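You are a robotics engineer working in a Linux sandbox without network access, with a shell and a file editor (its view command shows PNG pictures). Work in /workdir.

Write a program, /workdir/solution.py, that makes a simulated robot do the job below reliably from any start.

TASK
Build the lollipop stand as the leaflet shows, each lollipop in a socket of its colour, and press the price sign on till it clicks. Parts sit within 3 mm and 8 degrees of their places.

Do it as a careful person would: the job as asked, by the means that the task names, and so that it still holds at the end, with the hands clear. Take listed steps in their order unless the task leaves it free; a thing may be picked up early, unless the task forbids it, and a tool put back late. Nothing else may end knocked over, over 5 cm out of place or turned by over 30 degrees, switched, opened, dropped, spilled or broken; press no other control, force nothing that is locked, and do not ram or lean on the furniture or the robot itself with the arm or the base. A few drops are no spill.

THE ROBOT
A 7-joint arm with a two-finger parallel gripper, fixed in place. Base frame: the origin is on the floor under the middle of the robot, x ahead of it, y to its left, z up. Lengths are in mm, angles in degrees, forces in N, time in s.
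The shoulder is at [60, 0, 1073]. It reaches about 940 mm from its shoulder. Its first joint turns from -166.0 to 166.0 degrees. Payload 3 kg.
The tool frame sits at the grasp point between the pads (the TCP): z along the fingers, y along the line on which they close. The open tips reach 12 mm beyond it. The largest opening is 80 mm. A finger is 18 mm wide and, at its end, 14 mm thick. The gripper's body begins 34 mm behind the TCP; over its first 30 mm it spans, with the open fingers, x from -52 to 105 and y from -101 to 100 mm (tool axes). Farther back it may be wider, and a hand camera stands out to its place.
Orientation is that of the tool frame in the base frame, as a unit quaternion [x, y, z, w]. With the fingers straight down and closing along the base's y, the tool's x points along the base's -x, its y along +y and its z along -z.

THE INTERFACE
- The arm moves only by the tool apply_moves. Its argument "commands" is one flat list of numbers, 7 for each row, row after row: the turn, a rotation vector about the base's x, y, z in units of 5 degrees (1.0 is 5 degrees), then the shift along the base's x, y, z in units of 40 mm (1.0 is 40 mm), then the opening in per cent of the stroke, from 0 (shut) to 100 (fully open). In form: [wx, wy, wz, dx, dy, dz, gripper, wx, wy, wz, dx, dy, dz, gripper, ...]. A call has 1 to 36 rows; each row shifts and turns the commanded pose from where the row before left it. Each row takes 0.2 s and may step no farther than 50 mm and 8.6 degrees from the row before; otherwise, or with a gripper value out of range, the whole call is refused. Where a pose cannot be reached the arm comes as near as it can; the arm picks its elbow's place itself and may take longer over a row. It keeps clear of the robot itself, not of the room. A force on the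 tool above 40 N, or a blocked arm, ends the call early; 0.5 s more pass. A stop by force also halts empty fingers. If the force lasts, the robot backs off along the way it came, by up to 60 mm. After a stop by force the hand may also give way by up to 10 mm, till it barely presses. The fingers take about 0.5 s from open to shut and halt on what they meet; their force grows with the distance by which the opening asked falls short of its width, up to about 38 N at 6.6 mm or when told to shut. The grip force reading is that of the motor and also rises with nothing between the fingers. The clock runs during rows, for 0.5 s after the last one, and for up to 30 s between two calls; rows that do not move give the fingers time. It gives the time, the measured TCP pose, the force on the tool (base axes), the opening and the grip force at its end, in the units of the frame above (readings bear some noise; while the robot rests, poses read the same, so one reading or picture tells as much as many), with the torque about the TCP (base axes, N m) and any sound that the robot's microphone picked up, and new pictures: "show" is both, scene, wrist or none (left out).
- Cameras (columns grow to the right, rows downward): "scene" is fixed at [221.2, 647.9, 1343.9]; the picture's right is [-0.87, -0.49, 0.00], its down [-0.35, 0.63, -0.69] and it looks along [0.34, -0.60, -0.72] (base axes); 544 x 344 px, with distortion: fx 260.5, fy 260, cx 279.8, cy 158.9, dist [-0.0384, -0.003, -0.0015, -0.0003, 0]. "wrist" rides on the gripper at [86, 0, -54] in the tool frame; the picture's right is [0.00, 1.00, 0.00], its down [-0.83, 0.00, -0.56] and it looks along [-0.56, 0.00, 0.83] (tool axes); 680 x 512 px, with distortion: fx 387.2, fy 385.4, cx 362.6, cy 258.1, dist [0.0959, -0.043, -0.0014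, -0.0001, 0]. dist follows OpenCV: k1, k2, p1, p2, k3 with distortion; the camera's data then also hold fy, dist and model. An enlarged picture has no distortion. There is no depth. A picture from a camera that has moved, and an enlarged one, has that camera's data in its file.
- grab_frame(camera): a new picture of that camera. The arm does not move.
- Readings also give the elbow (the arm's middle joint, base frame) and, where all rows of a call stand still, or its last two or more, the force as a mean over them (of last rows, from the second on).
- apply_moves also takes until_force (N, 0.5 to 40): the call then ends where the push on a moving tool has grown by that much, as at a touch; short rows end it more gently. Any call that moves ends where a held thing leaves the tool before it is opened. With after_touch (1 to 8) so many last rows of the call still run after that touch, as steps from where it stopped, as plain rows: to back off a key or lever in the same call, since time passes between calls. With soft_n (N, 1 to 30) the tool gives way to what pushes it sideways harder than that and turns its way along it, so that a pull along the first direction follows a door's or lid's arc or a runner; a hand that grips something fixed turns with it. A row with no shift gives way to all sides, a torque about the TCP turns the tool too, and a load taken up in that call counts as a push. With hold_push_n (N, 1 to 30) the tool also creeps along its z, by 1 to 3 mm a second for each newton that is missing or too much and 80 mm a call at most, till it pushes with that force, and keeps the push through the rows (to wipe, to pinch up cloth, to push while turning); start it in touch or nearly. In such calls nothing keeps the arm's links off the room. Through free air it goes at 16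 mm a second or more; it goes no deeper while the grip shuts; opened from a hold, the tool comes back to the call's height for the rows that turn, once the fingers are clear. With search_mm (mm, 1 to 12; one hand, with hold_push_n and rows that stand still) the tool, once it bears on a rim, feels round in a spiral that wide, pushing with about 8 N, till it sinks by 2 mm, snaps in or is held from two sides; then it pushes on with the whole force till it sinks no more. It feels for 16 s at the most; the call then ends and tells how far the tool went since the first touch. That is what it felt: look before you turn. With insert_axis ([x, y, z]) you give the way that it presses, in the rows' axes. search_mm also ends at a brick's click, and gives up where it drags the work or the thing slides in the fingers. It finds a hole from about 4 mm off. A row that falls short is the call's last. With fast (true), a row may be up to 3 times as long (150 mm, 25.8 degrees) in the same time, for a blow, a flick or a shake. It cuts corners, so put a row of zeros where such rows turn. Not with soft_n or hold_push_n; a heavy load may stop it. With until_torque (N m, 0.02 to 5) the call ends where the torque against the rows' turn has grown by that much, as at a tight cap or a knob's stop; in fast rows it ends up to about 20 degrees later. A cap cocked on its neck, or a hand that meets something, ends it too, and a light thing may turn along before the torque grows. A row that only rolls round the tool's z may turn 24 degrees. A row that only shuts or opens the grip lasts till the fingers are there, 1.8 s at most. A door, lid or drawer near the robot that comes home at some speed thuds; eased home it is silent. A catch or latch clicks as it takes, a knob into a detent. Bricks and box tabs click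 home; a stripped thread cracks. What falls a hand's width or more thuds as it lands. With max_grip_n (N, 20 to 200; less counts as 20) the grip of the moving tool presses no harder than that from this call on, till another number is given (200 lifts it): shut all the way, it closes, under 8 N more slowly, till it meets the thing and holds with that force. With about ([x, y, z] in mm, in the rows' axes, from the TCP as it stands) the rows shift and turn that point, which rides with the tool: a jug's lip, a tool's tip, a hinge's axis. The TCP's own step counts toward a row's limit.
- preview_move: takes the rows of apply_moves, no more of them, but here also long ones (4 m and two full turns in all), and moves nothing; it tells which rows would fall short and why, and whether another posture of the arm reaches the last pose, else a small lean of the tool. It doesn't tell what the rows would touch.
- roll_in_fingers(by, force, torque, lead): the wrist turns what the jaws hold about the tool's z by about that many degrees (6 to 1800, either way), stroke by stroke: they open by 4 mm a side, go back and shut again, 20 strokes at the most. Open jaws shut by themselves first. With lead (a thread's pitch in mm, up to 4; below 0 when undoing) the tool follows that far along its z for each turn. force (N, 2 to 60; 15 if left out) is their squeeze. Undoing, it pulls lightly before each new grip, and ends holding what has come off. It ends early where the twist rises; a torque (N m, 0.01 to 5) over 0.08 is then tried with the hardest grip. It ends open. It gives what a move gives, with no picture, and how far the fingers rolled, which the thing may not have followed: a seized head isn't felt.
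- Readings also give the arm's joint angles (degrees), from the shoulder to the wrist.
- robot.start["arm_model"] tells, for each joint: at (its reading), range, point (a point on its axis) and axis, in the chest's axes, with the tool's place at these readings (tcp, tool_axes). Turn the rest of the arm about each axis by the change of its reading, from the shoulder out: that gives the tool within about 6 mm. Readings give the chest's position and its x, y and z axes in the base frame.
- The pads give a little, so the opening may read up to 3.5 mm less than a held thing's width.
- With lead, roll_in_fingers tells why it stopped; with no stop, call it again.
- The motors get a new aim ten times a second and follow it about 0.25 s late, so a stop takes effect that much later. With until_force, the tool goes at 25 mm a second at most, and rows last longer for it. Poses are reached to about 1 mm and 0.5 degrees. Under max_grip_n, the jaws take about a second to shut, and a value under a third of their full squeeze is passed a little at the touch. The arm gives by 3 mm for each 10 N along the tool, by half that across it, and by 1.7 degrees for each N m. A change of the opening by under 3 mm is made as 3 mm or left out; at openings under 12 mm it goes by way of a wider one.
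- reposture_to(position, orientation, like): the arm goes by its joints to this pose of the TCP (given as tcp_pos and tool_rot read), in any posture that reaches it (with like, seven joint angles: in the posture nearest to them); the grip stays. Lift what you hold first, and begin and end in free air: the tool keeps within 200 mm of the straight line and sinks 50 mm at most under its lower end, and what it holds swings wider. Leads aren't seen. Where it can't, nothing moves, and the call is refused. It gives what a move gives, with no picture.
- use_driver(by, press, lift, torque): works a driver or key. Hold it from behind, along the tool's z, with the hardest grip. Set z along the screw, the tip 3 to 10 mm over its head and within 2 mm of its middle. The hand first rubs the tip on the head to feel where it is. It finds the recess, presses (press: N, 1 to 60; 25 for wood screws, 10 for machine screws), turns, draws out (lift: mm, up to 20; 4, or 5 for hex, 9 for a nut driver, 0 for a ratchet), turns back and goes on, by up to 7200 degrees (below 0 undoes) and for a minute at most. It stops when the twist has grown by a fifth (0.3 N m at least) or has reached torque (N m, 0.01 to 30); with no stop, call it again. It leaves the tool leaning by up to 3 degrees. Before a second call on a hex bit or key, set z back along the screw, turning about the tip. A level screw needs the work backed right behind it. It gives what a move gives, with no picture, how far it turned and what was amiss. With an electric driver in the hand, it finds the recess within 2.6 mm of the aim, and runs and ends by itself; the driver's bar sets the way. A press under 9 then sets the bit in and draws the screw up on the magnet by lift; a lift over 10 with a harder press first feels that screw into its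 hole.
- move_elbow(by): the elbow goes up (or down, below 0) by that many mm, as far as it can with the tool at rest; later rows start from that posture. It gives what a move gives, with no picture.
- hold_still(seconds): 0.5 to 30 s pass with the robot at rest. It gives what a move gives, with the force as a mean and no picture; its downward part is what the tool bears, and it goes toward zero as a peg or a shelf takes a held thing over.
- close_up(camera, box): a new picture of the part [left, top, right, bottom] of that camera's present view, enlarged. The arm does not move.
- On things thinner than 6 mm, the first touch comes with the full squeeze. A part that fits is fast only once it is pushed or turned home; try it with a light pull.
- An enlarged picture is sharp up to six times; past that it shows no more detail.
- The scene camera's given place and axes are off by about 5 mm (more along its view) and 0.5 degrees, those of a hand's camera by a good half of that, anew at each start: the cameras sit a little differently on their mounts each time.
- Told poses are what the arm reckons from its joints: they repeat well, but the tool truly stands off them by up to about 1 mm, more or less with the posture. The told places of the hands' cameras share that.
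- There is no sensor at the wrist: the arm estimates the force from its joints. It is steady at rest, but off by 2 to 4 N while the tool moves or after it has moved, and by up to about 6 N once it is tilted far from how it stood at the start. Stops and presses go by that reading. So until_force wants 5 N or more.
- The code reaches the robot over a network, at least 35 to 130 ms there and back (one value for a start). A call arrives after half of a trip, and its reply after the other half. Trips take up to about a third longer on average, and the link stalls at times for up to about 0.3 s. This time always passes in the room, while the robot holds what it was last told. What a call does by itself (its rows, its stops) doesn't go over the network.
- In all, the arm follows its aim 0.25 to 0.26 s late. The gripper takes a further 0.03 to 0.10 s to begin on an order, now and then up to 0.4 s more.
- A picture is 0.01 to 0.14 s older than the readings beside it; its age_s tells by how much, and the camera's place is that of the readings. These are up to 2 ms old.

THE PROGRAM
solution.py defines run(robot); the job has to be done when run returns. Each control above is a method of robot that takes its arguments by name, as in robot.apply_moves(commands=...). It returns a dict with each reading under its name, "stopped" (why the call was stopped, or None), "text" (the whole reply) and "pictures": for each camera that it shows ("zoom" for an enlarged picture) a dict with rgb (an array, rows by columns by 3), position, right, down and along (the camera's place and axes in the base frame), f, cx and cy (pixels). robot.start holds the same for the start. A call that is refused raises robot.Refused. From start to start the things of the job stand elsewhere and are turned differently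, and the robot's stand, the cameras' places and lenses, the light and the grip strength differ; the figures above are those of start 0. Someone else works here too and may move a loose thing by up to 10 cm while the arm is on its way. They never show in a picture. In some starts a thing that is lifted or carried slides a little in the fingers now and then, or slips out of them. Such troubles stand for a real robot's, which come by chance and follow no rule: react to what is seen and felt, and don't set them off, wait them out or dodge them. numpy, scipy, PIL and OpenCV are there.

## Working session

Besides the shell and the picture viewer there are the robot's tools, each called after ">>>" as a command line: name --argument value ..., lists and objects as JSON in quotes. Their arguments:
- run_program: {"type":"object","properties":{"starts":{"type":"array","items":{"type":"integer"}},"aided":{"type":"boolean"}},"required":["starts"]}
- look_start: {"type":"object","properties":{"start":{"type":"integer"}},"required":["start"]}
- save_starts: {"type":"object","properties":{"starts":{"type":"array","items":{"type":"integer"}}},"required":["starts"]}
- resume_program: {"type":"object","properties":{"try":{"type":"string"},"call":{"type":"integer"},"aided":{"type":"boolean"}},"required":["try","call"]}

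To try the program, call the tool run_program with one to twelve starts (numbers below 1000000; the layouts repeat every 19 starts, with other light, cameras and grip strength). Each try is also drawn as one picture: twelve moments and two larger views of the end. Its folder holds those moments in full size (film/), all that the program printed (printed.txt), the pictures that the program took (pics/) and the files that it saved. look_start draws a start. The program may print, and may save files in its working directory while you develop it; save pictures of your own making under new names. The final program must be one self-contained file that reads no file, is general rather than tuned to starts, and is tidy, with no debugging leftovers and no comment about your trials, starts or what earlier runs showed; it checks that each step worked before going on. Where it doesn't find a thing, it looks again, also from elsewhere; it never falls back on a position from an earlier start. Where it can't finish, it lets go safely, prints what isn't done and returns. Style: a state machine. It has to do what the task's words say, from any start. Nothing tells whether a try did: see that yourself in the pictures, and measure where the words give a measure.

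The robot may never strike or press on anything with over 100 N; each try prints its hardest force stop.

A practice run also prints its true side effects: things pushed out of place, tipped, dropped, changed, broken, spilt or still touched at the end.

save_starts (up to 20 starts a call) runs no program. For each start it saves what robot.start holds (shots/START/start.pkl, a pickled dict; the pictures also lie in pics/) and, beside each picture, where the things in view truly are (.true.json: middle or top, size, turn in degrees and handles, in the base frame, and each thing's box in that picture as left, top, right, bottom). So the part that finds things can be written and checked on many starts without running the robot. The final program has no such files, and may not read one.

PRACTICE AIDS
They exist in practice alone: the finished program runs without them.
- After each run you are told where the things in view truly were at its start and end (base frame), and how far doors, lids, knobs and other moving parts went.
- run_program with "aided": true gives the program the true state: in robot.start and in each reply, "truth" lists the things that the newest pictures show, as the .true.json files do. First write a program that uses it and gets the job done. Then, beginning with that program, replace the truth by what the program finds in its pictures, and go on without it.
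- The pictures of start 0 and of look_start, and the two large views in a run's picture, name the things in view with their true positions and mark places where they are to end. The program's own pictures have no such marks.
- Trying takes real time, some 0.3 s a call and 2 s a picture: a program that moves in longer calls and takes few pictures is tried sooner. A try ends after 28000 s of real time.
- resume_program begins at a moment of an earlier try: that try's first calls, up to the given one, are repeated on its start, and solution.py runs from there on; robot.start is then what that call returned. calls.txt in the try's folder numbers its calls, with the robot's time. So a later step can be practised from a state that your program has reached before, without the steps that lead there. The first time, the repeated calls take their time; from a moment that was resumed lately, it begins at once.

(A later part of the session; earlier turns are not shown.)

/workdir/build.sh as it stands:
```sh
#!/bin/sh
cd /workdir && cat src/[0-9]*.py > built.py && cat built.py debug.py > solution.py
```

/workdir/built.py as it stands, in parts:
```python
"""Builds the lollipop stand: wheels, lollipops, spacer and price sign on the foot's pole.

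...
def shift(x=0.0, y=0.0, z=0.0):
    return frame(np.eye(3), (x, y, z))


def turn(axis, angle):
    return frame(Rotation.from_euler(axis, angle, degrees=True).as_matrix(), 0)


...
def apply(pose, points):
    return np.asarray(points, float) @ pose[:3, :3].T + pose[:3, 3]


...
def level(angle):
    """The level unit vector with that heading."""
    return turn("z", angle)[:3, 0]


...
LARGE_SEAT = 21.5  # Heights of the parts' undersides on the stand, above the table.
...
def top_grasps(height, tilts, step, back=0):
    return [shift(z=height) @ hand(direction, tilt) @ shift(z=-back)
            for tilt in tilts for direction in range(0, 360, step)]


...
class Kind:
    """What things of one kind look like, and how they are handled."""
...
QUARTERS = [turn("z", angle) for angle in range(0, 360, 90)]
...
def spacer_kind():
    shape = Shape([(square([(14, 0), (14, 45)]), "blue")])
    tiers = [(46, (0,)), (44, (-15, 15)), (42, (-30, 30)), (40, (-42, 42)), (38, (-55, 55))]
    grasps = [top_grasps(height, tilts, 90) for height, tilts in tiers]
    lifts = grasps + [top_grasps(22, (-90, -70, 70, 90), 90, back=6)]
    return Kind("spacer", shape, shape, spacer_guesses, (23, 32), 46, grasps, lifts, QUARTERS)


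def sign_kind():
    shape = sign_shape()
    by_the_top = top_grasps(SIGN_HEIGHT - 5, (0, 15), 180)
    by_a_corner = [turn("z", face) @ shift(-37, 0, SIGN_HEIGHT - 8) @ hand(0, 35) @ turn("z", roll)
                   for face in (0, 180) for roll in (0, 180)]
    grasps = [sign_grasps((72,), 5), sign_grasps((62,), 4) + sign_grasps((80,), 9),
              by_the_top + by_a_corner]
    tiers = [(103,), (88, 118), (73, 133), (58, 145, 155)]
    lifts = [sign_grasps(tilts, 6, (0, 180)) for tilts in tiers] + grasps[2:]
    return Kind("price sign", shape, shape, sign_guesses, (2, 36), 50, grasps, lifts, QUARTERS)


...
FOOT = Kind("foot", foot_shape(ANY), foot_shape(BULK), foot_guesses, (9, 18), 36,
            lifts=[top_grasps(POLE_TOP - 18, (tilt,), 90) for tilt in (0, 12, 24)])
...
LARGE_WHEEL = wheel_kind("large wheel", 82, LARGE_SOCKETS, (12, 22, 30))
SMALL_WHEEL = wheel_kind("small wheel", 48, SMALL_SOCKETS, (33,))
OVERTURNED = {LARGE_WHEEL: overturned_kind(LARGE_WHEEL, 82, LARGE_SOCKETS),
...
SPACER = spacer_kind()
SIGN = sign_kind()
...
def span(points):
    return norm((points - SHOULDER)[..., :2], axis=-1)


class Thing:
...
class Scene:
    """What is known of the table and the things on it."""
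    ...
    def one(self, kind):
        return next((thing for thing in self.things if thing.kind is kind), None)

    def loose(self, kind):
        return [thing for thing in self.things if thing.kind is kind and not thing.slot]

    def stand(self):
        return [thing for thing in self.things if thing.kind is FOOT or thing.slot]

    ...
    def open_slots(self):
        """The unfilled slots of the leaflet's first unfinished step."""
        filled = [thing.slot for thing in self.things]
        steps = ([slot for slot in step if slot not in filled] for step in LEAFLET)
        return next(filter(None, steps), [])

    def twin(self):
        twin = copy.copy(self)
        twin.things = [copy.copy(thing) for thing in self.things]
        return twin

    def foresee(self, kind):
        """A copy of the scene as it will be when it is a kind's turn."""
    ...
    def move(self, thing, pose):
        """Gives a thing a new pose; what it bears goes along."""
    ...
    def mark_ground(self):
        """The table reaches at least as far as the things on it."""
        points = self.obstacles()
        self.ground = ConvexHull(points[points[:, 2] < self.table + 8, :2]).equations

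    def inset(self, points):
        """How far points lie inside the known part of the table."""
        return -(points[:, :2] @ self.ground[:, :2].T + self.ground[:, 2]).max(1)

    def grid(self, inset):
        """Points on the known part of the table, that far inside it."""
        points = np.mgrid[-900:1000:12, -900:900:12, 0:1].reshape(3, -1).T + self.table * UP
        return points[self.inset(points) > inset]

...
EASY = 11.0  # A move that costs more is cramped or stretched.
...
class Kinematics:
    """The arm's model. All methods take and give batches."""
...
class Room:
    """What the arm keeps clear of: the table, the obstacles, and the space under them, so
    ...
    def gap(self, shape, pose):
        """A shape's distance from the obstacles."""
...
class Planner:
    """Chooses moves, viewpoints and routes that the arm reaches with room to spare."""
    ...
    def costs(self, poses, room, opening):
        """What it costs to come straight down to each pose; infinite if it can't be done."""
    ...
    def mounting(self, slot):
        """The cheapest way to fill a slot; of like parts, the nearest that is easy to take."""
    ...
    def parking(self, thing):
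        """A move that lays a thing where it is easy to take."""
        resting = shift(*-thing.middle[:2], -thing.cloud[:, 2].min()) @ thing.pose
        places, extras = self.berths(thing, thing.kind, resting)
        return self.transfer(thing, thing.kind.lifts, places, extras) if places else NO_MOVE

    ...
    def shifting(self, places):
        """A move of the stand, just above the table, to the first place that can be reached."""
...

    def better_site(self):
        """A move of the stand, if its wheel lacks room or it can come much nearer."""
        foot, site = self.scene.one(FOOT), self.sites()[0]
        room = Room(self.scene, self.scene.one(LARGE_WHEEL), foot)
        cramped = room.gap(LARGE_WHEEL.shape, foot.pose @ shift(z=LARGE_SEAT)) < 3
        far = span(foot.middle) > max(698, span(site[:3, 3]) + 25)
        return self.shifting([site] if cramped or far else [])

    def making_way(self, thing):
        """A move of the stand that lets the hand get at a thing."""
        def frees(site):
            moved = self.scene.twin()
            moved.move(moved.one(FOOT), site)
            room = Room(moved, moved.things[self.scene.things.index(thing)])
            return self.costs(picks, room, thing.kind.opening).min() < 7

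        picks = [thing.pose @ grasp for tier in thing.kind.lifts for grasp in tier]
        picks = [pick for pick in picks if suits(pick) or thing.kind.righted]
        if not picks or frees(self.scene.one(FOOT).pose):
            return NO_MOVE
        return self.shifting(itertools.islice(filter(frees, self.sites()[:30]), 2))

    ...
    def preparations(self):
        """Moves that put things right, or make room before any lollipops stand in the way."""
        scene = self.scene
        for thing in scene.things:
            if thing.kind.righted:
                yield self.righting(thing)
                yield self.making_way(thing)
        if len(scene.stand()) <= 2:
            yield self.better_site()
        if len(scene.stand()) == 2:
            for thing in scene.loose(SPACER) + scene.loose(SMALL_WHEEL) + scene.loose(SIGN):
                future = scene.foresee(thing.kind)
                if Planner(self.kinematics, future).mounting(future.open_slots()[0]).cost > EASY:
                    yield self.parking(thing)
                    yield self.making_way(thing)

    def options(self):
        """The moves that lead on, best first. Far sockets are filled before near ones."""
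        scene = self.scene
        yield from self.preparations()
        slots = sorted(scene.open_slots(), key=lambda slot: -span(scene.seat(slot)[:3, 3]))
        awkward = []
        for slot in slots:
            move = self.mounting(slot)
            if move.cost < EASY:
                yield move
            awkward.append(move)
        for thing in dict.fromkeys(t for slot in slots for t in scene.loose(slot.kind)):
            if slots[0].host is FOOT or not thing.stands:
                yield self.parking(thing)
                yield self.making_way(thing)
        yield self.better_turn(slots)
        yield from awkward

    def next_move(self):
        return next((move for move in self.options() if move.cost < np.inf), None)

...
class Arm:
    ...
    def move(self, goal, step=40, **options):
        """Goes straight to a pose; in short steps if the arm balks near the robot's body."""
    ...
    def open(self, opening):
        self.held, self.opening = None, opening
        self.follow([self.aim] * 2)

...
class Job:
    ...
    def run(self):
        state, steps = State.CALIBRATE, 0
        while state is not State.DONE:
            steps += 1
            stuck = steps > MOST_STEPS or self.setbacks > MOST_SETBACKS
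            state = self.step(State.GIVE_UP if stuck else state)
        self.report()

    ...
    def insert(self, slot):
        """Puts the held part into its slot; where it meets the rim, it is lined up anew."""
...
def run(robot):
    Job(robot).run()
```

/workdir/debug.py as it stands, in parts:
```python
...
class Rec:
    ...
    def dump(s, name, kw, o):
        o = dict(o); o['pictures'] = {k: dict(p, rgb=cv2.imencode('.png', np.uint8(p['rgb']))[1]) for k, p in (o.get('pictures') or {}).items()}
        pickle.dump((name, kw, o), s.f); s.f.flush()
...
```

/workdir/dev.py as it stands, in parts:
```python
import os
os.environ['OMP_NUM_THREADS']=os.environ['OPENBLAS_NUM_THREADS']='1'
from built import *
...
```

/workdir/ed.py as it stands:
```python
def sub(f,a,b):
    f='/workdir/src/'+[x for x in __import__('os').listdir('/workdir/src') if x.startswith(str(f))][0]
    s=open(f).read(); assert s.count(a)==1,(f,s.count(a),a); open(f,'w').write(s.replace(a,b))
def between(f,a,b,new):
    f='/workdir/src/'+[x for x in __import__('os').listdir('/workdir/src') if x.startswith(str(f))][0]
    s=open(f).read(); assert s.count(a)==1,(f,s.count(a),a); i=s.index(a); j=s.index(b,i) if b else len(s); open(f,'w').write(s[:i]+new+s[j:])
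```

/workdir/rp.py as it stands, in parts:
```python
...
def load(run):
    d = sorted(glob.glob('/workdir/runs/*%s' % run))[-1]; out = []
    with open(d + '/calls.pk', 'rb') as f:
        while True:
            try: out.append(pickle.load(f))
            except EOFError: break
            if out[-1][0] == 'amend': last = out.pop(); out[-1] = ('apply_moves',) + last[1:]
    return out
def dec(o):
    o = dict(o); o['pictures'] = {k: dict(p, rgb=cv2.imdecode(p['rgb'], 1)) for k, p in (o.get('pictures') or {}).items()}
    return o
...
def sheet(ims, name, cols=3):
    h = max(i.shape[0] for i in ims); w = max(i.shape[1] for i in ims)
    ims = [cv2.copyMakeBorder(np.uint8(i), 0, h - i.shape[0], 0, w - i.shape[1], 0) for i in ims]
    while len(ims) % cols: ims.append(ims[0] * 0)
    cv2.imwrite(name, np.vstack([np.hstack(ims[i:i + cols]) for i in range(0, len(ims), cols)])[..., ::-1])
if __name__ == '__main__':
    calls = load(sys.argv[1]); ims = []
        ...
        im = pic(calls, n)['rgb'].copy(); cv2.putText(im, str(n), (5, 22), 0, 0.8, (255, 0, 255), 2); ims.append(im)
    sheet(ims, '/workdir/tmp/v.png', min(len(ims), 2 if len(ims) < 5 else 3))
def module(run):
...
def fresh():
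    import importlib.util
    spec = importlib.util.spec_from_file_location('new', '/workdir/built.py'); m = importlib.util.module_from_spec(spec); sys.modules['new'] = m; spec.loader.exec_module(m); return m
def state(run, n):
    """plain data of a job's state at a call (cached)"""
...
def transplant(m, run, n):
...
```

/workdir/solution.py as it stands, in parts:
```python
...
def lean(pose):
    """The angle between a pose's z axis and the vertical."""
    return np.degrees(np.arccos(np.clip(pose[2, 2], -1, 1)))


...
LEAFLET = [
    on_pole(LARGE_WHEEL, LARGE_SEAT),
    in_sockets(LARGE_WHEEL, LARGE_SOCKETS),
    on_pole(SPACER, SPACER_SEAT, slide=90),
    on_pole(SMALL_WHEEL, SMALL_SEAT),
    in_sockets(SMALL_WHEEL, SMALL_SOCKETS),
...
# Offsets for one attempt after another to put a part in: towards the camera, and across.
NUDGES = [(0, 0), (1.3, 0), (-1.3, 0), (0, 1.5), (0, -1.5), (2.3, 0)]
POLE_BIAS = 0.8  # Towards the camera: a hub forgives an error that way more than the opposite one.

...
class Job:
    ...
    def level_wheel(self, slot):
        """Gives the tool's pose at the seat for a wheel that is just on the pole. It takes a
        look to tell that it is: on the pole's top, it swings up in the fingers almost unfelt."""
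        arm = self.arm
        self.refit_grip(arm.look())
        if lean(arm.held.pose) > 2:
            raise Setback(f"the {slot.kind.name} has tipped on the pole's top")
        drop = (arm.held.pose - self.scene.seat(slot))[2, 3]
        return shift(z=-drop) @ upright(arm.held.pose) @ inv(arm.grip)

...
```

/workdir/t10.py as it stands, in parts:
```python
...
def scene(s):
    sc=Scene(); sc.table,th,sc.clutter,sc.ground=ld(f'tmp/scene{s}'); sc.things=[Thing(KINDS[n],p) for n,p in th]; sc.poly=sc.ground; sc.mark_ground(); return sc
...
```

```bash
cd /workdir && for s in 67 73; do echo "--- $s"; awk '/== STUDY/{p=1} p{print} /tipped/{n++} n==2{exit}' runs/029_start$s/log.txt | grep -v "lollipop\|grab_frame\|close_up" | cut -c1-125; done
```

```text
--- 67
== STUDY cpu 10 
 #19 repos 0 t=29.6 560.7 445.8 1067.3 F -1.5 1.2 1.6 w 80.0 q 43 22 -2 89 1 69 41  
    refit foot s0.87 n170 at 591.3 444.9 737.9 d -1.1 -0.6 0.4 0.0 -0.1 -1.5
 #22 repos 0 t=32.7 586.0 413.0 1067.2 F -3.5 1.7 2.4 w 80.0 q 35 22 4 89 -1 69 -41  
    refit foot s0.87 n168 at 591.4 445.4 738.1 d 0.1 0.5 0.2 0.1 -0.0 -1.0
    settle_foot  s0.86 n339 at 591.3 445.0 738.4 d -0.1 -0.4 0.3 0.0 -0.0 -0.0
    settle_foot  s0.83 n1538 at 590.9 445.0 740.4 d -0.4 0.1 1.9 -0.1 0.0 -0.0
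== CHOOSE cpu 12 
== PICK cpu 12 ('large wheel', 'cost 4.0', 'slot')
 #25 repos 0 t=36.2 727.5 309.7 1070.0 F -2.7 1.6 1.1 w 80.0 q 25 29 0 81 -0 60 0  
 #27 repos 0 t=38.5 774.6 381.3 1070.4 F -1.0 1.1 2.6 w 80.0 q 32 39 -1 70 -25 52 55  
 #28 apply 6 t=40.3 775.1 382.3 856.1 F -1.1 0.8 1.9 w 34.2 q 34 54 -6 75 -30 32 66  
    refit large wheel s0.91 n552 at 844.8 367.5 739.8 d -0.0 0.0 -0.0 0.0 0.0 -0.0
 #30 apply 1 t=41.5 773.5 381.8 855.5 F 1.5 1.8 0.1 w 34.2 q 34 54 -6 75 -30 32 66  
 #31 apply 19 t=45.9 773.9 382.1 762.5 F -1.1 1.2 0.3 w 34.2 q 35 66 -8 68 -30 27 69  
 #32 apply 2 t=47.5 773.8 382.2 762.6 F 0.1 1.1 1.3 w 14.1 q 35 66 -8 68 -30 27 69  
 #33 apply 4 t=48.9 773.7 381.5 792.3 F 0.9 1.9 -0.5 w 14.1 q 34 61 -7 71 -30 29 68  
 #34 apply 7 t=51.0 774.6 380.9 1070.7 F 0.5 1.6 -0.3 w 14.1 q 32 39 -1 70 -25 52 55  
== CARRY cpu 13 
 #35 repos 0 t=55.8 637.4 389.2 1070.4 F 1.0 2.2 0.8 w 14.1 q 24 32 2 75 28 82 -110  
    refit_grip large wheel s0.88 n244 at 591.1 445.2 1048.2 d -0.1 0.2 -0.1 -0.0 -0.1 0.2
    refit_grip large wheel s0.87 n249 at 591.1 445.2 1048.2 d -0.1 0.3 -0.1 -0.0 -0.1 0.2
    refresh foot s0.98 n40 at 592.1 444.7 740.2 d 1.2 -0.3 -0.1 0.0 0.0 0.3
== PLACE cpu 13 
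 #37 apply 2 t=57.3 638.8 389.2 1017.1 F 0.7 2.3 0.8 w 14.1 q 24 34 3 79 29 76 -112  
    refit_grip large wheel s0.86 n249 at 592.5 445.1 994.4 d 0.0 0.0 -0.0 0.0 0.0 0.0
    refit_grip large wheel s0.86 n249 at 592.5 445.1 994.4 d 0.0 0.0 -0.0 0.0 0.0 0.0
    refit foot s0.84 n270 at 592.3 444.5 740.4 d 0.2 -0.2 0.1 -0.0 -0.0 -0.1
 #39 apply 2 t=58.5 638.6 387.8 972.9 F 0.2 1.3 1.0 w 14.1 q 24 36 3 82 29 71 -114  
 #40 apply 7 t=60.5 638.5 389.2 959.4 F 0.8 4.7 2.7 w 14.1 q 26 37 2 82 31 71 -116  
    refit_grip large wheel s0.84 n320 at 591.3 445.3 939.5 d 0.1 -0.0 -0.0 -0.1 -1.6 -0.0
    refit_grip large wheel s0.84 n320 at 591.3 445.3 939.5 d 0.2 -0.0 -0.0 -0.1 -1.6 -0.1
!! Setback the large wheel has tipped on the pole's top
== RECOVER cpu 13 
 #42 apply 3 t=61.9 638.8 387.6 1070.1 F 1.6 2.6 -0.1 w 14.1 q 24 32 2 75 28 82 -110  
== CARRY cpu 13 
    refit_grip large wheel s0.84 n319 at 591.8 444.2 1049.5 d -0.0 0.0 0.0 -0.0 -0.0 -0.0
    refit_grip large wheel s0.85 n319 at 591.8 444.2 1049.5 d -0.0 0.0 0.0 -0.0 -0.0 -0.0
    refresh foot s0.98 n42 at 591.8 444.6 740.2 d -0.5 0.2 -0.1 0.0 0.0 0.6
== PLACE cpu 14 
 #44 apply 2 t=63.5 638.7 389.5 1017.7 F 0.8 2.7 -0.1 w 14.1 q 25 34 3 80 27 76 -112  
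    refit_grip large wheel s0.84 n320 at 591.8 445.0 994.6 d 0.0 0.0 -0.0 0.0 0.0 0.0
    refit_grip large wheel s0.84 n320 at 591.8 445.0 994.6 d 0.0 0.0 -0.0 0.0 0.0 0.0
    refit foot s0.85 n273 at 592.1 444.6 740.3 d 0.3 -0.1 0.1 -0.0 -0.0 -0.2
 #46 apply 2 t=64.8 640.3 387.2 973.1 F -0.7 1.3 1.0 w 14.1 q 24 36 3 82 28 71 -114  
 #47 apply 7 t=66.8 639.2 388.5 959.7 F -1.3 5.1 3.8 w 14.1 q 26 37 1 82 29 70 -115  
    refit_grip large wheel s0.86 n333 at 591.7 444.6 940.7 d 0.1 -0.0 -0.1 -0.0 -2.2 -0.1
    refit_grip large wheel s0.86 n333 at 591.7 444.6 940.7 d 0.1 -0.0 -0.1 -0.0 -2.2 -0.1
!! Setback the large wheel has tipped on the pole's top
--- 73
== STUDY cpu 11 
 #19 repos 0 t=29.2 433.9 483.2 1070.2 F -0.5 0.1 1.4 w 80.0 q 53 11 -1 104 0 65 42  
    refit foot s0.88 n170 at 465.5 490.1 738.9 d -0.3 1.1 -1.1 0.0 -0.0 -1.8
 #22 repos 0 t=32.2 466.4 457.0 1070.0 F -0.8 1.7 -0.3 w 80.0 q 44 11 5 104 -1 64 -42  
    refit foot s0.88 n172 at 465.9 490.3 738.4 d 0.4 0.1 -0.5 0.1 -0.0 -1.0
    settle_foot  s0.88 n343 at 465.9 490.3 738.0 d -0.0 -0.0 -0.4 0.0 -0.0 -0.0
    settle_foot  s0.85 n1530 at 465.4 490.4 739.9 d -0.5 0.2 1.9 -0.1 0.0 -0.0
== CHOOSE cpu 12 
== PICK cpu 13 ('large wheel', 'cost 2.6', 'slot')
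 #25 repos 0 t=35.5 636.5 447.9 1070.3 F -1.6 0.3 0.8 w 80.0 q 38 28 0 83 -0 60 0  
 #27 repos 0 t=37.4 713.5 464.7 1070.4 F -1.8 0.9 -1.6 w 80.0 q 34 39 -0 68 15 56 -41  
 #28 apply 6 t=39.1 713.2 465.5 856.1 F -1.3 1.9 0.5 w 34.3 q 32 53 3 75 17 35 -46  
    refit large wheel s0.89 n552 at 741.0 532.6 739.4 d -0.0 -0.0 -0.0 -0.0 0.0 -0.0
 #30 apply 1 t=40.1 713.3 466.4 855.4 F -0.9 1.2 0.3 w 34.3 q 32 53 3 75 17 35 -46  
 #31 apply 19 t=44.4 713.4 466.4 762.0 F -2.6 1.6 0.4 w 34.3 q 31 64 5 69 16 30 -48  
 #32 apply 2 t=45.6 713.4 466.3 762.0 F -2.7 1.6 0.0 w 14.0 q 31 64 5 69 16 30 -48  
 #33 apply 4 t=46.9 713.3 465.9 791.7 F -0.7 0.2 -2.1 w 14.0 q 32 60 3 71 18 32 -48  
 #34 apply 7 t=48.9 713.3 465.7 1069.3 F -1.0 0.9 -1.0 w 14.0 q 32 39 2 67 13 56 -40  
== CARRY cpu 13 
 #35 repos 0 t=51.1 475.9 418.6 1070.1 F -1.5 -0.1 -0.4 w 14.0 q 35 2 6 120 25 49 -73  
    refit_grip large wheel s0.82 n305 at 464.7 490.2 1047.9 d -0.5 -0.1 -0.2 -0.2 -0.1 -0.2
    refit_grip large wheel s0.82 n306 at 464.7 490.2 1047.9 d -0.5 -0.1 -0.2 -0.2 -0.1 -0.2
    refresh foot s0.96 n74 at 465.5 489.8 739.1 d 0.1 -0.6 -0.9 -0.0 -0.0 -0.2
== PLACE cpu 13 
 #37 apply 2 t=52.4 476.4 419.0 1016.7 F -0.5 0.6 -1.3 w 14.0 q 35 6 7 123 27 42 -76  
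    refit_grip large wheel s0.82 n306 at 465.3 490.0 994.4 d -0.0 -0.0 0.0 -0.0 0.0 -0.0
    refit_grip large wheel s0.83 n304 at 465.3 490.0 994.4 d -0.0 -0.0 0.0 -0.0 0.0 -0.0
    refit foot s0.80 n314 at 465.6 490.0 739.2 d 0.1 0.2 0.2 -0.0 -0.0 -0.0
 #39 apply 2 t=53.6 476.5 417.2 971.8 F -0.1 0.3 -0.6 w 14.0 q 40 10 2 125 31 37 -80  
 #40 apply 7 t=55.5 476.8 418.7 958.1 F -2.6 2.1 -0.3 w 14.0 q 40 11 3 125 32 35 -81  
    refit_grip large wheel s0.83 n309 at 465.2 490.7 938.4 d 0.1 0.0 -0.1 -0.1 -1.9 -0.2
    refit_grip large wheel s0.82 n309 at 465.2 490.7 938.4 d 0.1 0.0 -0.0 -0.1 -1.9 -0.2
!! Setback the large wheel has tipped on the pole's top
== RECOVER cpu 14 
 #42 apply 3 t=56.8 476.8 417.2 1069.8 F -1.0 1.7 -1.9 w 14.0 q 39 2 2 120 25 49 -73  
== CARRY cpu 14 
 #43 repos 0 t=59.5 537.7 500.5 1069.8 F 0.6 0.0 0.5 w 14.0 q 41 42 4 54 9 100 -144  
    refit_grip large wheel s0.86 n303 at 468.0 490.3 1041.4 d -0.2 -0.0 0.1 0.1 5.0 0.1
    refit_grip large wheel s0.86 n302 at 468.0 490.3 1041.4 d -0.2 -0.1 0.1 0.1 5.0 0.1
    refresh foot s0.98 n88 at 465.8 490.8 738.4 d 0.2 0.8 -0.8 0.0 -0.0 0.2
== CARRY cpu 14 
 #45 repos 0 t=62.7 476.7 418.8 1069.6 F -2.7 0.4 -1.6 w 14.0 q 42 2 -1 121 29 48 -76  
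    refit_grip large wheel s0.85 n302 at 465.4 490.5 1046.9 d -0.1 0.0 0.1 -0.1 0.1 -0.1
    refit_grip large wheel s0.85 n302 at 465.4 490.5 1046.9 d -0.1 0.0 0.1 -0.1 0.1 -0.1
    refresh foot s0.97 n62 at 465.7 490.1 738.2 d -0.0 -0.7 -0.2 0.0 0.0 -0.0
== PLACE cpu 14 
 #47 apply 2 t=63.9 476.9 418.1 1015.4 F -1.5 -0.1 -0.4 w 14.0 q 42 6 0 124 33 41 -81  
    refit_grip large wheel s0.84 n302 at 465.5 490.2 992.9 d -0.0 -0.0 0.0 -0.0 0.0 -0.1
    refit_grip large wheel s0.84 n302 at 465.5 490.2 992.9 d -0.0 -0.0 0.0 -0.0 0.0 -0.1
    refit foot s0.81 n291 at 465.4 490.5 738.2 d -0.4 0.4 0.0 -0.0 -0.0 0.1
 #49 apply 2 t=65.0 477.0 416.6 969.9 F -0.6 -0.1 -2.2 w 14.0 q 41 10 1 126 37 36 -85  
 #50 apply 7 t=67.0 476.8 417.3 957.2 F -1.0 3.5 0.3 w 14.0 q 41 11 2 126 39 34 -87  
    refit_grip large wheel s0.82 n305 at 465.7 490.2 940.0 d 0.2 0.0 -0.1 0.0 -3.6 0.0
    refit_grip large wheel s0.81 n306 at 465.7 490.2 939.9 d 0.2 0.1 -0.1 0.0 -3.6 0.0
!! Setback the large wheel has tipped on the pole's top
```

```bash
cd /workdir && cat > tmp/top.py <<'EOF'
import sys; sys.path.insert(0,'/workdir')
from rp import *
def top(m, scene, label='', extra=()):
    S=0.55; im=np.full((520,560,3),255,np.uint8)
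    def px(p): p=np.atleast_2d(p); return np.int32(np.c_[(850-p[:,1])*S*0.85, (1080-p[:,0])*S*0.85])
    for p in px(scene.grid(0)): cv2.circle(im,tuple(p),1,(225,225,225),-1)
    for p in px(scene.clutter): cv2.circle(im,tuple(p),1,(120,120,120),-1)
    col={'red':(220,0,0),'green':(0,160,0),'yellow':(220,190,0)}
    for t in scene.things:
        c=col.get(t.kind.flavour) or {'foot':(0,0,200),'block':(190,150,100),'spacer':(0,120,255),'price sign':(255,110,0)}.get(t.kind.name,(90,90,90))
        for p in px(t.cloud): cv2.circle(im,tuple(p),1,c,-1)
    for pts in extra:
        for p in px(pts): cv2.circle(im,tuple(p),1,(255,0,255),-1)
    cv2.circle(im,tuple(px(m.SHOULDER)[0]),5,(0,0,0),-1)
    for r in (600,800): cv2.circle(im,tuple(px(m.SHOULDER)[0]),int(r*S*0.85),(200,200,255),1)
    cv2.putText(im,label,(5,20),0,0.6,(0,0,0),1); return im
if __name__=='__main__':
    m=fresh(); ims=[]
    for n in sys.argv[2:]:
        J,view,ks=transplant(m,sys.argv[1],int(n)); ims.append(top(m,J.scene,n))
    sheet(ims,'/workdir/tmp/v.png',min(3,len(ims)))
EOF
python3 tmp/top.py 029_start70 24 80 97 112 129 446
```

```text
(no output)
```

View /workdir/tmp/v.png

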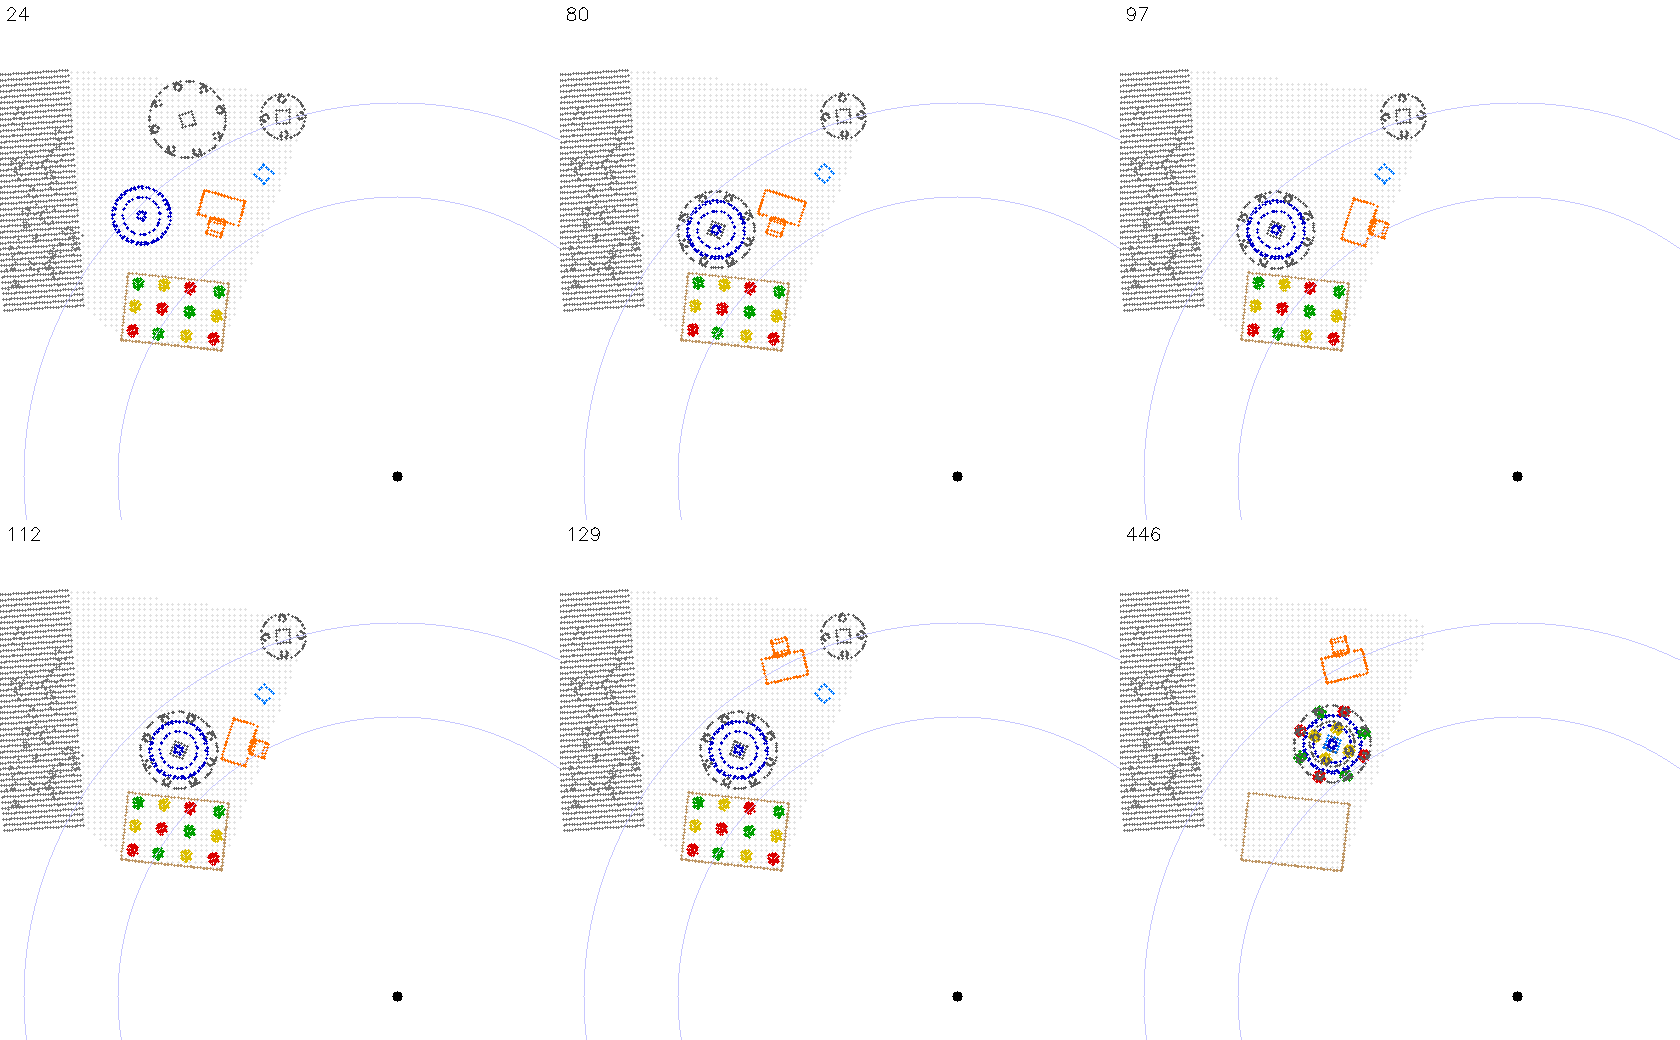

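```bash
cd /workdir && cat > tmp/plansim.py <<'EOF'
"""planner-only runs: python plansim.py first last [-v]"""
import os; os.environ['OMP_NUM_THREADS']=os.environ['OPENBLAS_NUM_THREADS']='1'
import sys, time; sys.path[:0]=['/workdir','/workdir/tmp']
from rp import *
from top import top
m=fresh()
RUNS=['028_start%d'%i for i in range(55,65)]+['029_start%d'%i for i in range(65,77)]
def base(run):
    f='/workdir/tmp/base_%s.pk'%run
    if not os.path.exists(f):
        log=open(glob.glob('/workdir/runs/*'+run)[0]+'/log.txt').read(); n=int(log[:log.index('== CHOOSE')].split(' #')[-1].split()[0])
        s=dict(load(run)[0][2]); s.pop('pictures'); pickle.dump((state(run,n),s),open(f,'wb'))
    return pickle.load(open(f,'rb'))
def setup(run,rng,jit):
    d,start=base(run); sc=m.Scene(); sc.__dict__.update(d['scene']); kinds={k.name:k for k in m.KINDS}
    for name,pose,slot,moves in d['things']: sc.things.append(m.Thing(kinds[name],pose))
    for t in list(sc.things):
        if not t.kind.flavour: shove(sc,t,rng,0,jit,jit*(4 if t.kind is not m.BLOCK else .3))
    sc.clutter=sc.clutter+np.r_[rng.normal(0,3,2),0]; sc.mark_ground()
    return sc,m.Planner(m.Kinematics(start),sc)
def shove(sc,t,rng,lo,hi,spin):
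    group=sc.stand() if t.kind is m.FOOT else [x for x in sc.things if x is t or t.kind is m.BLOCK and x.kind.flavour and not x.slot]
    room=m.Room(sc,*group)
    for _ in range(30):
        c=m.shift(*t.middle); M=m.shift(*rng.uniform(lo,hi)*m.level(rng.uniform(0,360)))@c@m.turn('z',rng.uniform(-spin,spin))@m.inv(c)
        if min(room.gap(x.kind.shape,M@x.pose) for x in group)>min(15,min(room.gap(x.kind.shape,x.pose) for x in group)) and sc.inset(m.apply(M,t.cloud)).min()>-70 and m.span(m.apply(M,t.middle))<max(m.span(t.middle)+3,800):
            sc.move(t,M@t.pose); return True
def sim(seed,verbose=False):
    rng=np.random.default_rng(seed); run=RUNS[seed%len(RUNS)]; mode=seed//len(RUNS)%3
    sc,pl=setup(run,rng,(3,3,40)[mode]); log=[]; ims=[]; t0=time.time(); worst=0
    targets=set(rng.choice(['foot','large wheel','spacer','small wheel','price sign','red lollipop'],2)) if mode==1 else set()
    for step in range(45):
        if not sc.open_slots(): break
        t1=time.time(); mv=pl.next_move(); worst=max(worst,time.time()-t1)
        if verbose and (mv is None or not mv.slot or step==0): ims.append(top(m,sc,'%d %s'%(step,mv.thing.kind.name if mv else 'STUCK')))
        if mv is None: log.append('STUCK:'+sc.open_slots()[0].kind.name); break
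        th=mv.thing; nm=th.kind.name
        if nm in targets:
            targets.remove(nm)
            if shove(sc,sc.one(m.BLOCK) if th.kind.flavour else th,rng,40,100,25): log.append('~'+nm[:5]); continue
        noise=m.shift(*rng.normal(0,.7,2))
        if mv.slot:
            th.slot=mv.slot; th.pose=(m.shift(*rng.normal(0,2.5,2)) if th.kind.flavour else np.eye(4))@m.shift(z=-mv.slot.slide)@mv.place
            log.append(('.' if th.kind.flavour else nm[:2].upper())+('(%.0f)'%mv.cost if mv.cost>11 else ''))
        else: sc.move(th,noise@mv.place); th.moves+=1; log.append('[%s%s]'%(nm[:5],' %.0f'%mv.cost if mv.cost>11 else ''))
    if verbose: sheet([cv2.resize(i,None,fx=.7,fy=.7,interpolation=cv2.INTER_AREA) for i in ims[-8:]],'/workdir/tmp/v.png',min(4,len(ims)))
    return seed,not sc.open_slots(),'%d %s m%d %s %.0fs/%.0f'%(seed,run[-2:],mode,''.join(log),time.time()-t0,worst),len(log)
if __name__=='__main__':
    if sys.argv[1]=='-v': print(sim(int(sys.argv[2]),True)[2]); sys.exit()
    from multiprocessing import Pool
    seeds=list(map(int,sys.argv[2:])) if sys.argv[1]=='-l' else range(int(sys.argv[1]),int(sys.argv[2]))
    with Pool(2) as p:
        p.map(base,RUNS); res=[]
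        for r in p.imap_unordered(sim,seeds): res.append(r); print(r[2],flush=True)
    print('ok',sum(r[1] for r in res),'of',len(res),'moves',np.mean([r[3] for r in res]))
EOF
(time python3 tmp/plansim.py 0 132) > tmp/ps0.txt 2>&1; grep "STUCK\|^ok\|real\|Error" tmp/ps0.txt
```

```text
40 73 m1 LA[price].~red l.......STUCK:spacer 7s/2
ok 131 of 132 moves 18.106060606060606
real	5m28.980s
```

```bash
cd /workdir && grep " 70 m" tmp/ps0.txt; grep "(\| [0-9]*\]" tmp/ps0.txt | head -30; python3 tmp/plansim.py -v 40
```

```text
15 70 m0 [foot]LA[price 14][foot]........SPSM....[price]PR 4s/1
37 70 m1 [foot]~largeLA[price 13]......[foot]..SP~smallSM....PR 18s/5
59 70 m2 LA[price][foot][price 18][foot]........SPSM....[price 24]PR 3s/1
81 70 m0 [foot]LA[price][foot][price 18][price 18]........SPSM....PR(12) 4s/1
103 70 m1 [foot]~largeLA[price 13][foot].......[foot].SP~smallSM....[price]PR 13s/3
125 70 m2 [foot]LA......[foot]..SPSM....PR 16s/4
0 55 m0 LA........[space 14]SPSM....PR 2s/1
1 56 m0 LA[space 11][price][foot][price 22]........SPSM....PR 4s/1
10 65 m0 LA[price 14]........SPSM....PR 2s/0
12 67 m0 LA[price 11]........SPSM....PR 2s/1
15 70 m0 [foot]LA[price 14][foot]........SPSM....[price]PR 4s/1
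20 75 m0 LA[space 15][price][foot][price 17]........SPSM....PR 3s/0
23 56 m1 ~largeLA[space 11]......[foot]..SP~smallSM....PR 14s/3
28 61 m1 LA.~red l.......(15)SPSM....PR 3s/0
39 72 m1 [foot]~largeLA[price]~red l........(15)SPSM....PR 4s/0
37 70 m1 [foot]~largeLA[price 13]......[foot]..SP~smallSM....PR 18s/5
42 75 m1 LA[space]~price~foot[foot][price 12]........SPSM....PR 4s/1
49 60 m2 LA[space 13][price]........SPSM....PR 3s/1
52 63 m2 LA[space 13][price][foot]........SPSM....PR 3s/0
59 70 m2 LA[price][foot][price 18][foot]........SPSM....[price 24]PR 3s/1
67 56 m0 LA[space][price][foot][price 17]........SPSM....PR 3s/1
74 63 m0 LA[space][price][foot][small 11][price]........SPSM....PR 4s/1
76 65 m0 LA[price 14]........SPSM....PR 2s/1
81 70 m0 [foot]LA[price][foot][price 18][price 18]........SPSM....PR(12) 4s/1
84 73 m0 LA[space 15][price]........SPSM....PR 3s/1
90 57 m1 ~foot~largeLA........SPSM....[price 13]PR 2s/0
96 63 m1 LA~space[space][price 12]~foot[foot][foot][price 12]........SPSM....PR 5s/1
98 65 m1 ~largeLA[price 13]........~spaceSPSM....PR 2s/1
100 67 m1 ~largeLA[price 30]~red l........SPSM....PR 3s/1
106 73 m1 LA[space 13][price]........SP~smallSM....PR 3s/1
103 70 m1 [foot]~largeLA[price 13][foot].......[foot].SP~smallSM....[price]PR 13s/3
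108 75 m1 ~largeLA[space][price]~foot[foot]........SPSM(11)....PR 4s/1
128 73 m2 LA[foot][space 13][price]........SPSM....PR 3s/1
40 73 m1 LA[price].~red l.......STUCK:spacer 8s/3
```

View /workdir/tmp/v.png

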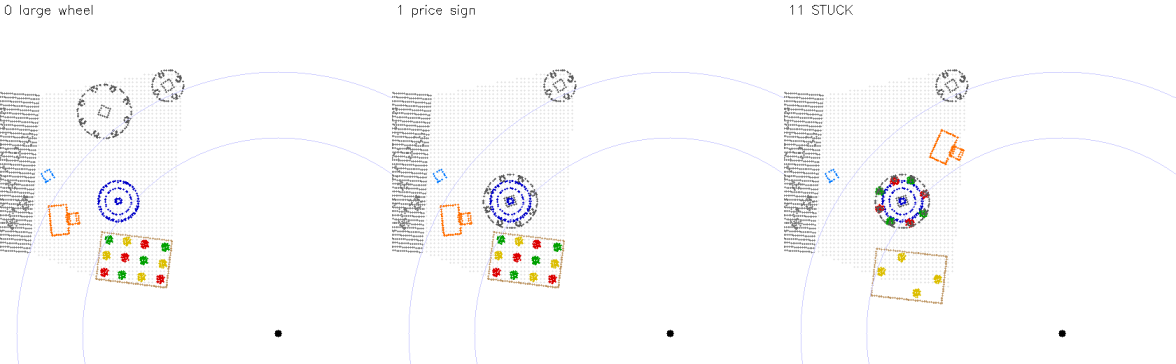

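```bash
cd /workdir && python3 - <<'EOF'
from ed import *
between(50,'''    def better_site(self):''','''        picks = [thing.pose @ grasp for tier in thing.kind.lifts''','''    def with_stand_at(self, site):
        scene = self.scene.twin()
        scene.move(scene.one(FOOT), site)
        return Planner(self.kinematics, scene)

    def awkward_parts(self):
        """The later parts for the pole that won't be easy to mount from where they lie."""
        for thing in itertools.chain(*map(self.scene.loose, (SPACER, SMALL_WHEEL, SIGN))):
            future = self.scene.foresee(thing.kind)
            if Planner(self.kinematics, future).mounting(future.open_slots()[0]).cost > EASY:
                yield thing

    def better_site(self):
        """A move of the stand, if its wheel lacks room, or if it can come much nearer
        without getting in the way of a part that was laid ready."""
        def helps(site):
            return (span(foot.middle) > max(698, span(site[:3, 3]) + 25)
                    and not any(part.moves for part in self.with_stand_at(site).awkward_parts()))

        foot, sites = self.scene.one(FOOT), self.sites()[:4]
        room = Room(self.scene, self.scene.one(LARGE_WHEEL), foot)
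        cramped = room.gap(LARGE_WHEEL.shape, foot.pose @ shift(z=LARGE_SEAT)) < 3
        return self.shifting(sites if cramped else filter(helps, sites))

    def making_way(self, thing):
        """A move of the stand that lets the hand get at a thing."""
        def frees(site):
            scene = self.with_stand_at(site).scene
            room = Room(scene, scene.things[self.scene.things.index(thing)])
            return self.costs(picks, room, thing.kind.opening).min() < 7

''')
between(50,'''            for thing in scene.loose(SPACER) + scene.loose(SMALL_WHEEL)''','''    def options(self):''','''            for thing in self.awkward_parts():
                yield self.parking(thing)
                yield self.making_way(thing)

''')
between(40,'''    lifts = grasps + [top_grasps(22, (-90''','''

def sign_kind''','''    by_corners = [[turn("z", 45) @ grasp for grasp in tier] for tier in grasps]
    lifts = grasps + [top_grasps(22, (-90, -70, 70, 90), 90, back=6)] + by_corners
    return Kind("spacer", shape, shape, spacer_guesses, (23, 42), 48, grasps, lifts, QUARTERS)
''')
EOF
./build.sh; (time python3 tmp/plansim.py 0 220) > tmp/ps1.txt 2>&1; grep "STUCK\|^ok\|real\|Error" tmp/ps1.txt;  grep " 70 m" tmp/ps1.txt
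```

```text
ok 220 of 220 moves 17.98181818181818
real	6m49.200s
15 70 m0 [foot]LA[price 14]......[foot]..SPSM....PR 19s/4
37 70 m1 [foot]~largeLA[price 13]......[foot]..SP~smallSM....PR 17s/4
59 70 m2 LA[price][foot]......[foot]..SPSM....PR 19s/5
81 70 m0 [foot]LA[price][foot].......[foot].SPSM....PR 12s/3
103 70 m1 [foot]~largeLA[price 13]......[foot]..SP~smallSM....PR 17s/4
125 70 m2 [foot]LA......[foot]..SPSM....PR 15s/3
147 70 m0 [foot]LA[price]......[foot]..SPSM....PR 18s/4
169 70 m1 [foot]LA[price]~red l[foot]........SP~smallSM....PR 8s/4
191 70 m2 [foot]LA[price][foot]........SPSM....PR 3s/1
213 70 m0 [foot]LA[price][foot]......[foot]..SPSM....PR 16s/3
```

```bash
cd /workdir && cp built.py tmp/built_a.py && (nohup python3 tmp/plansim.py 220 880 > tmp/ps2.txt 2>&1 &) ; sleep 20; cat > tmp/entry.py <<'EOF'
import glob,re,numpy as np,sys
np.set_printoptions(suppress=True,precision=1,linewidth=150,sign=' ',floatmode='fixed')
rows={'large':[], 'small':[]}
for f in sorted(sum([glob.glob('/workdir/runs/%s_*/log.txt'%r) for r in sys.argv[1:]],[])):
    L=open(f).read().split('\n'); n={}
    for i,l in enumerate(L):
        if ' apply 7 ' in l and 'grab_frame' in L[i+1] and 'refit_grip' in L[i+2] and 'wheel' in L[i+2] and ' apply 2 ' in L[i-1]:
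            k=L[i+2].split()[1]; n[k]=n.get(k,0)+1
            w=np.array(L[i+2].split(' at ')[1].split()[:3],float); d=np.array(L[i+2].split(' d ')[1].split(),float)
            t1=np.array(l.split()[4:7],float); F=np.array(l.split()[8:11],float); t0=np.array(L[i-1].split()[4:7],float); F0=np.array(L[i-1].split()[8:11],float)
            foot=next(np.array(x.split(' at ')[1].split()[:3],float) for x in L[i::-1] if ' foot s' in x and float(x.split(' s')[1][:4])>.42)
            b=(t1-w)[:2]; b/=np.linalg.norm(b); A=np.array([b,[-b[1],b[0]]])
            rows[k].append((f[14:25],n[k],np.r_[A@(w-foot)[:2],A@(t1-t0)[:2],A@(F-F0)[:2],w[2]-foot[2]-205,d[4]]))
for k,v in rows.items():
    print(k,'wheel-foot(back,across) deflection force depth swing'); 
    for a,n,r in v:
        if abs(r[-1])>0.7 or n>1: print(a,n,r)
    R=np.array([r for a,n,r in v if n==1]); print(len(R),'mean',R.mean(0),'sd',R.std(0))
EOF
python3 tmp/entry.py 022 028 029
```

```text
large wheel-foot(back,across) deflection force depth swing
029_start67 1 [-1.3 -0.3 -1.1  0.8 -2.2  2.6 -5.9 -1.6]
029_start67 2 [-0.3 -0.3 -1.7  0.0 -3.3  2.0 -4.6 -2.2]
029_start67 3 [-0.9 -0.3 -0.4 -0.5 -0.1  0.6 -9.1  0.0]
029_start73 1 [-0.8 -0.3 -1.4  0.5 -2.2 -2.2 -5.8 -1.9]
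029_start73 2 [ 0.3  0.3 -0.7 -0.1 -3.6  0.1 -3.2 -3.6]
029_start73 3 [-0.3 -0.5 -0.5 -0.6 -1.6 -1.5 -9.5 -0.1]
31 mean [ 0.5 -0.1 -0.3 -0.0 -0.8  0.0 -8.8 -0.2] sd [ 0.5  0.4  0.5  0.4  1.3  1.1  0.9  0.4]
small wheel-foot(back,across) deflection force depth swing
028_start56 1 [-1.0 -0.3 -1.3 -0.4 -3.5  1.4 -8.5 -1.8]
028_start56 2 [ 0.5 -0.4 -0.9  0.1 -4.5  0.3 -7.4 -1.7]
30 mean [ 0.5 -0.0 -0.2 -0.1 -0.4  0.1 -8.8 -0.1] sd [ 0.6  0.3  0.4  0.4  1.6  0.8  0.4  0.3]
```

```bash
cd /workdir && ls -d runs/*start45; python3 tmp/entry.py 021 023 024 027 | grep -v mean; grep -n -m1 -A16 "== PLACE" runs/020_start45/log.txt | grep -v "lollipop\|grab" | cut -c1-170
```

```text
runs/020_start45
runs/021_start45
runs/022_start45
runs/023_start45
large wheel-foot(back,across) deflection force depth swing
small wheel-foot(back,across) deflection force depth swing
```

```bash
cd /workdir && python3 lg.py 020_start45 | head -8 | cut -c1-170; awk '/== PICK.*small wheel/{p=1} p&&/== PLACE/{q=1} q{print; n++} n>22{exit}' runs/021_start45/log.txt | grep -v "lollipop\|grab" | cut -c1-150; awk '/== PLACE/{q=1} q{print; n++} n>14{exit}' runs/021_start45/log.txt | grep -v "lollipop\|grab" | cut -c1-150
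```

```text
##### /workdir/runs/020_start45
CALIBRATE   #1 apply 4 t=0.7 -78.6 410.1 1021.7 F 0.1 1.7 -1.0 w 80.0 q 77 -19 31 144 12 53 100 stopped in row 1: the arm was blocked (arm near the robot's body); the com
#1 CALIBRATE  !! Setback the hand fell short of its aim (stopped in row 1: the arm was blocked (arm near the robot's body); the commanded pose is now the measured one)
CALIBRATE   #2 apply 4 t=1.4 -78.5 410.2 1021.6 F -1.2 1.9 1.2 w 80.0 q 77 -19 31 144 12 53 100 stopped in row 1: the arm was blocked (arm near the robot's body); the com
#2 CALIBRATE  !! Setback the hand fell short of its aim (stopped in row 1: the arm was blocked (arm near the robot's body); the commanded pose is now the measured one)
CALIBRATE   #3 apply 4 t=2.1 -78.5 410.2 1021.6 F -1.0 1.3 0.3 w 80.0 q 77 -19 31 144 12 53 100 stopped in row 1: the arm was blocked (arm near the robot's body); the com
#3 CALIBRATE  !! Setback the hand fell short of its aim (stopped in row 1: the arm was blocked (arm near the robot's body); the commanded pose is now the measured one)
CALIBRATE   #4 apply 4 t=2.8 -78.5 410.2 1021.6 F 0.4 0.3 1.1 w 80.0 q 77 -19 31 144 12 53 100 stopped in row 1: the arm was blocked (arm near the robot's body); the commawk: fatal: cannot open file `runs/021_start45/log.txt' for reading: No such file or directory
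awk: fatal: cannot open file `runs/021_start45/log.txt' for reading: No such file or directory
```

```bash
cd /workdir && python3 - <<'EOF'
from ed import *
sub(60,'POLE_BIAS = 0.8','POLE_BIAS = 0.5')
sub(60,'[(0, 0), (1.3, 0), (-1.3, 0),','[(0, 0), (-1.3, 0), (1.3, 0),')
sub(60,'if lean(arm.held.pose) > 2:','if lean(arm.held.pose) > 3:')
EOF
./build.sh; cat > tmp/corner.py <<'EOF'


# dev only: park the spacer by its corners, with one lollipop in the leaflet
_awk = Planner.awkward_parts
def awkward_parts(self):
    for t in self.scene.loose(SPACER):
        if t.moves < 2:
            SPACER.lifts = ALL[6 + 2 * t.moves:]
            yield t
    yield from _awk(self)
ALL = SPACER.lifts
Planner.awkward_parts = awkward_parts
LEAFLET[1][:] = LEAFLET[1][:1]
EOF
cat fault.py tmp/corner.py >> solution.py
```

```text
(no output)
```

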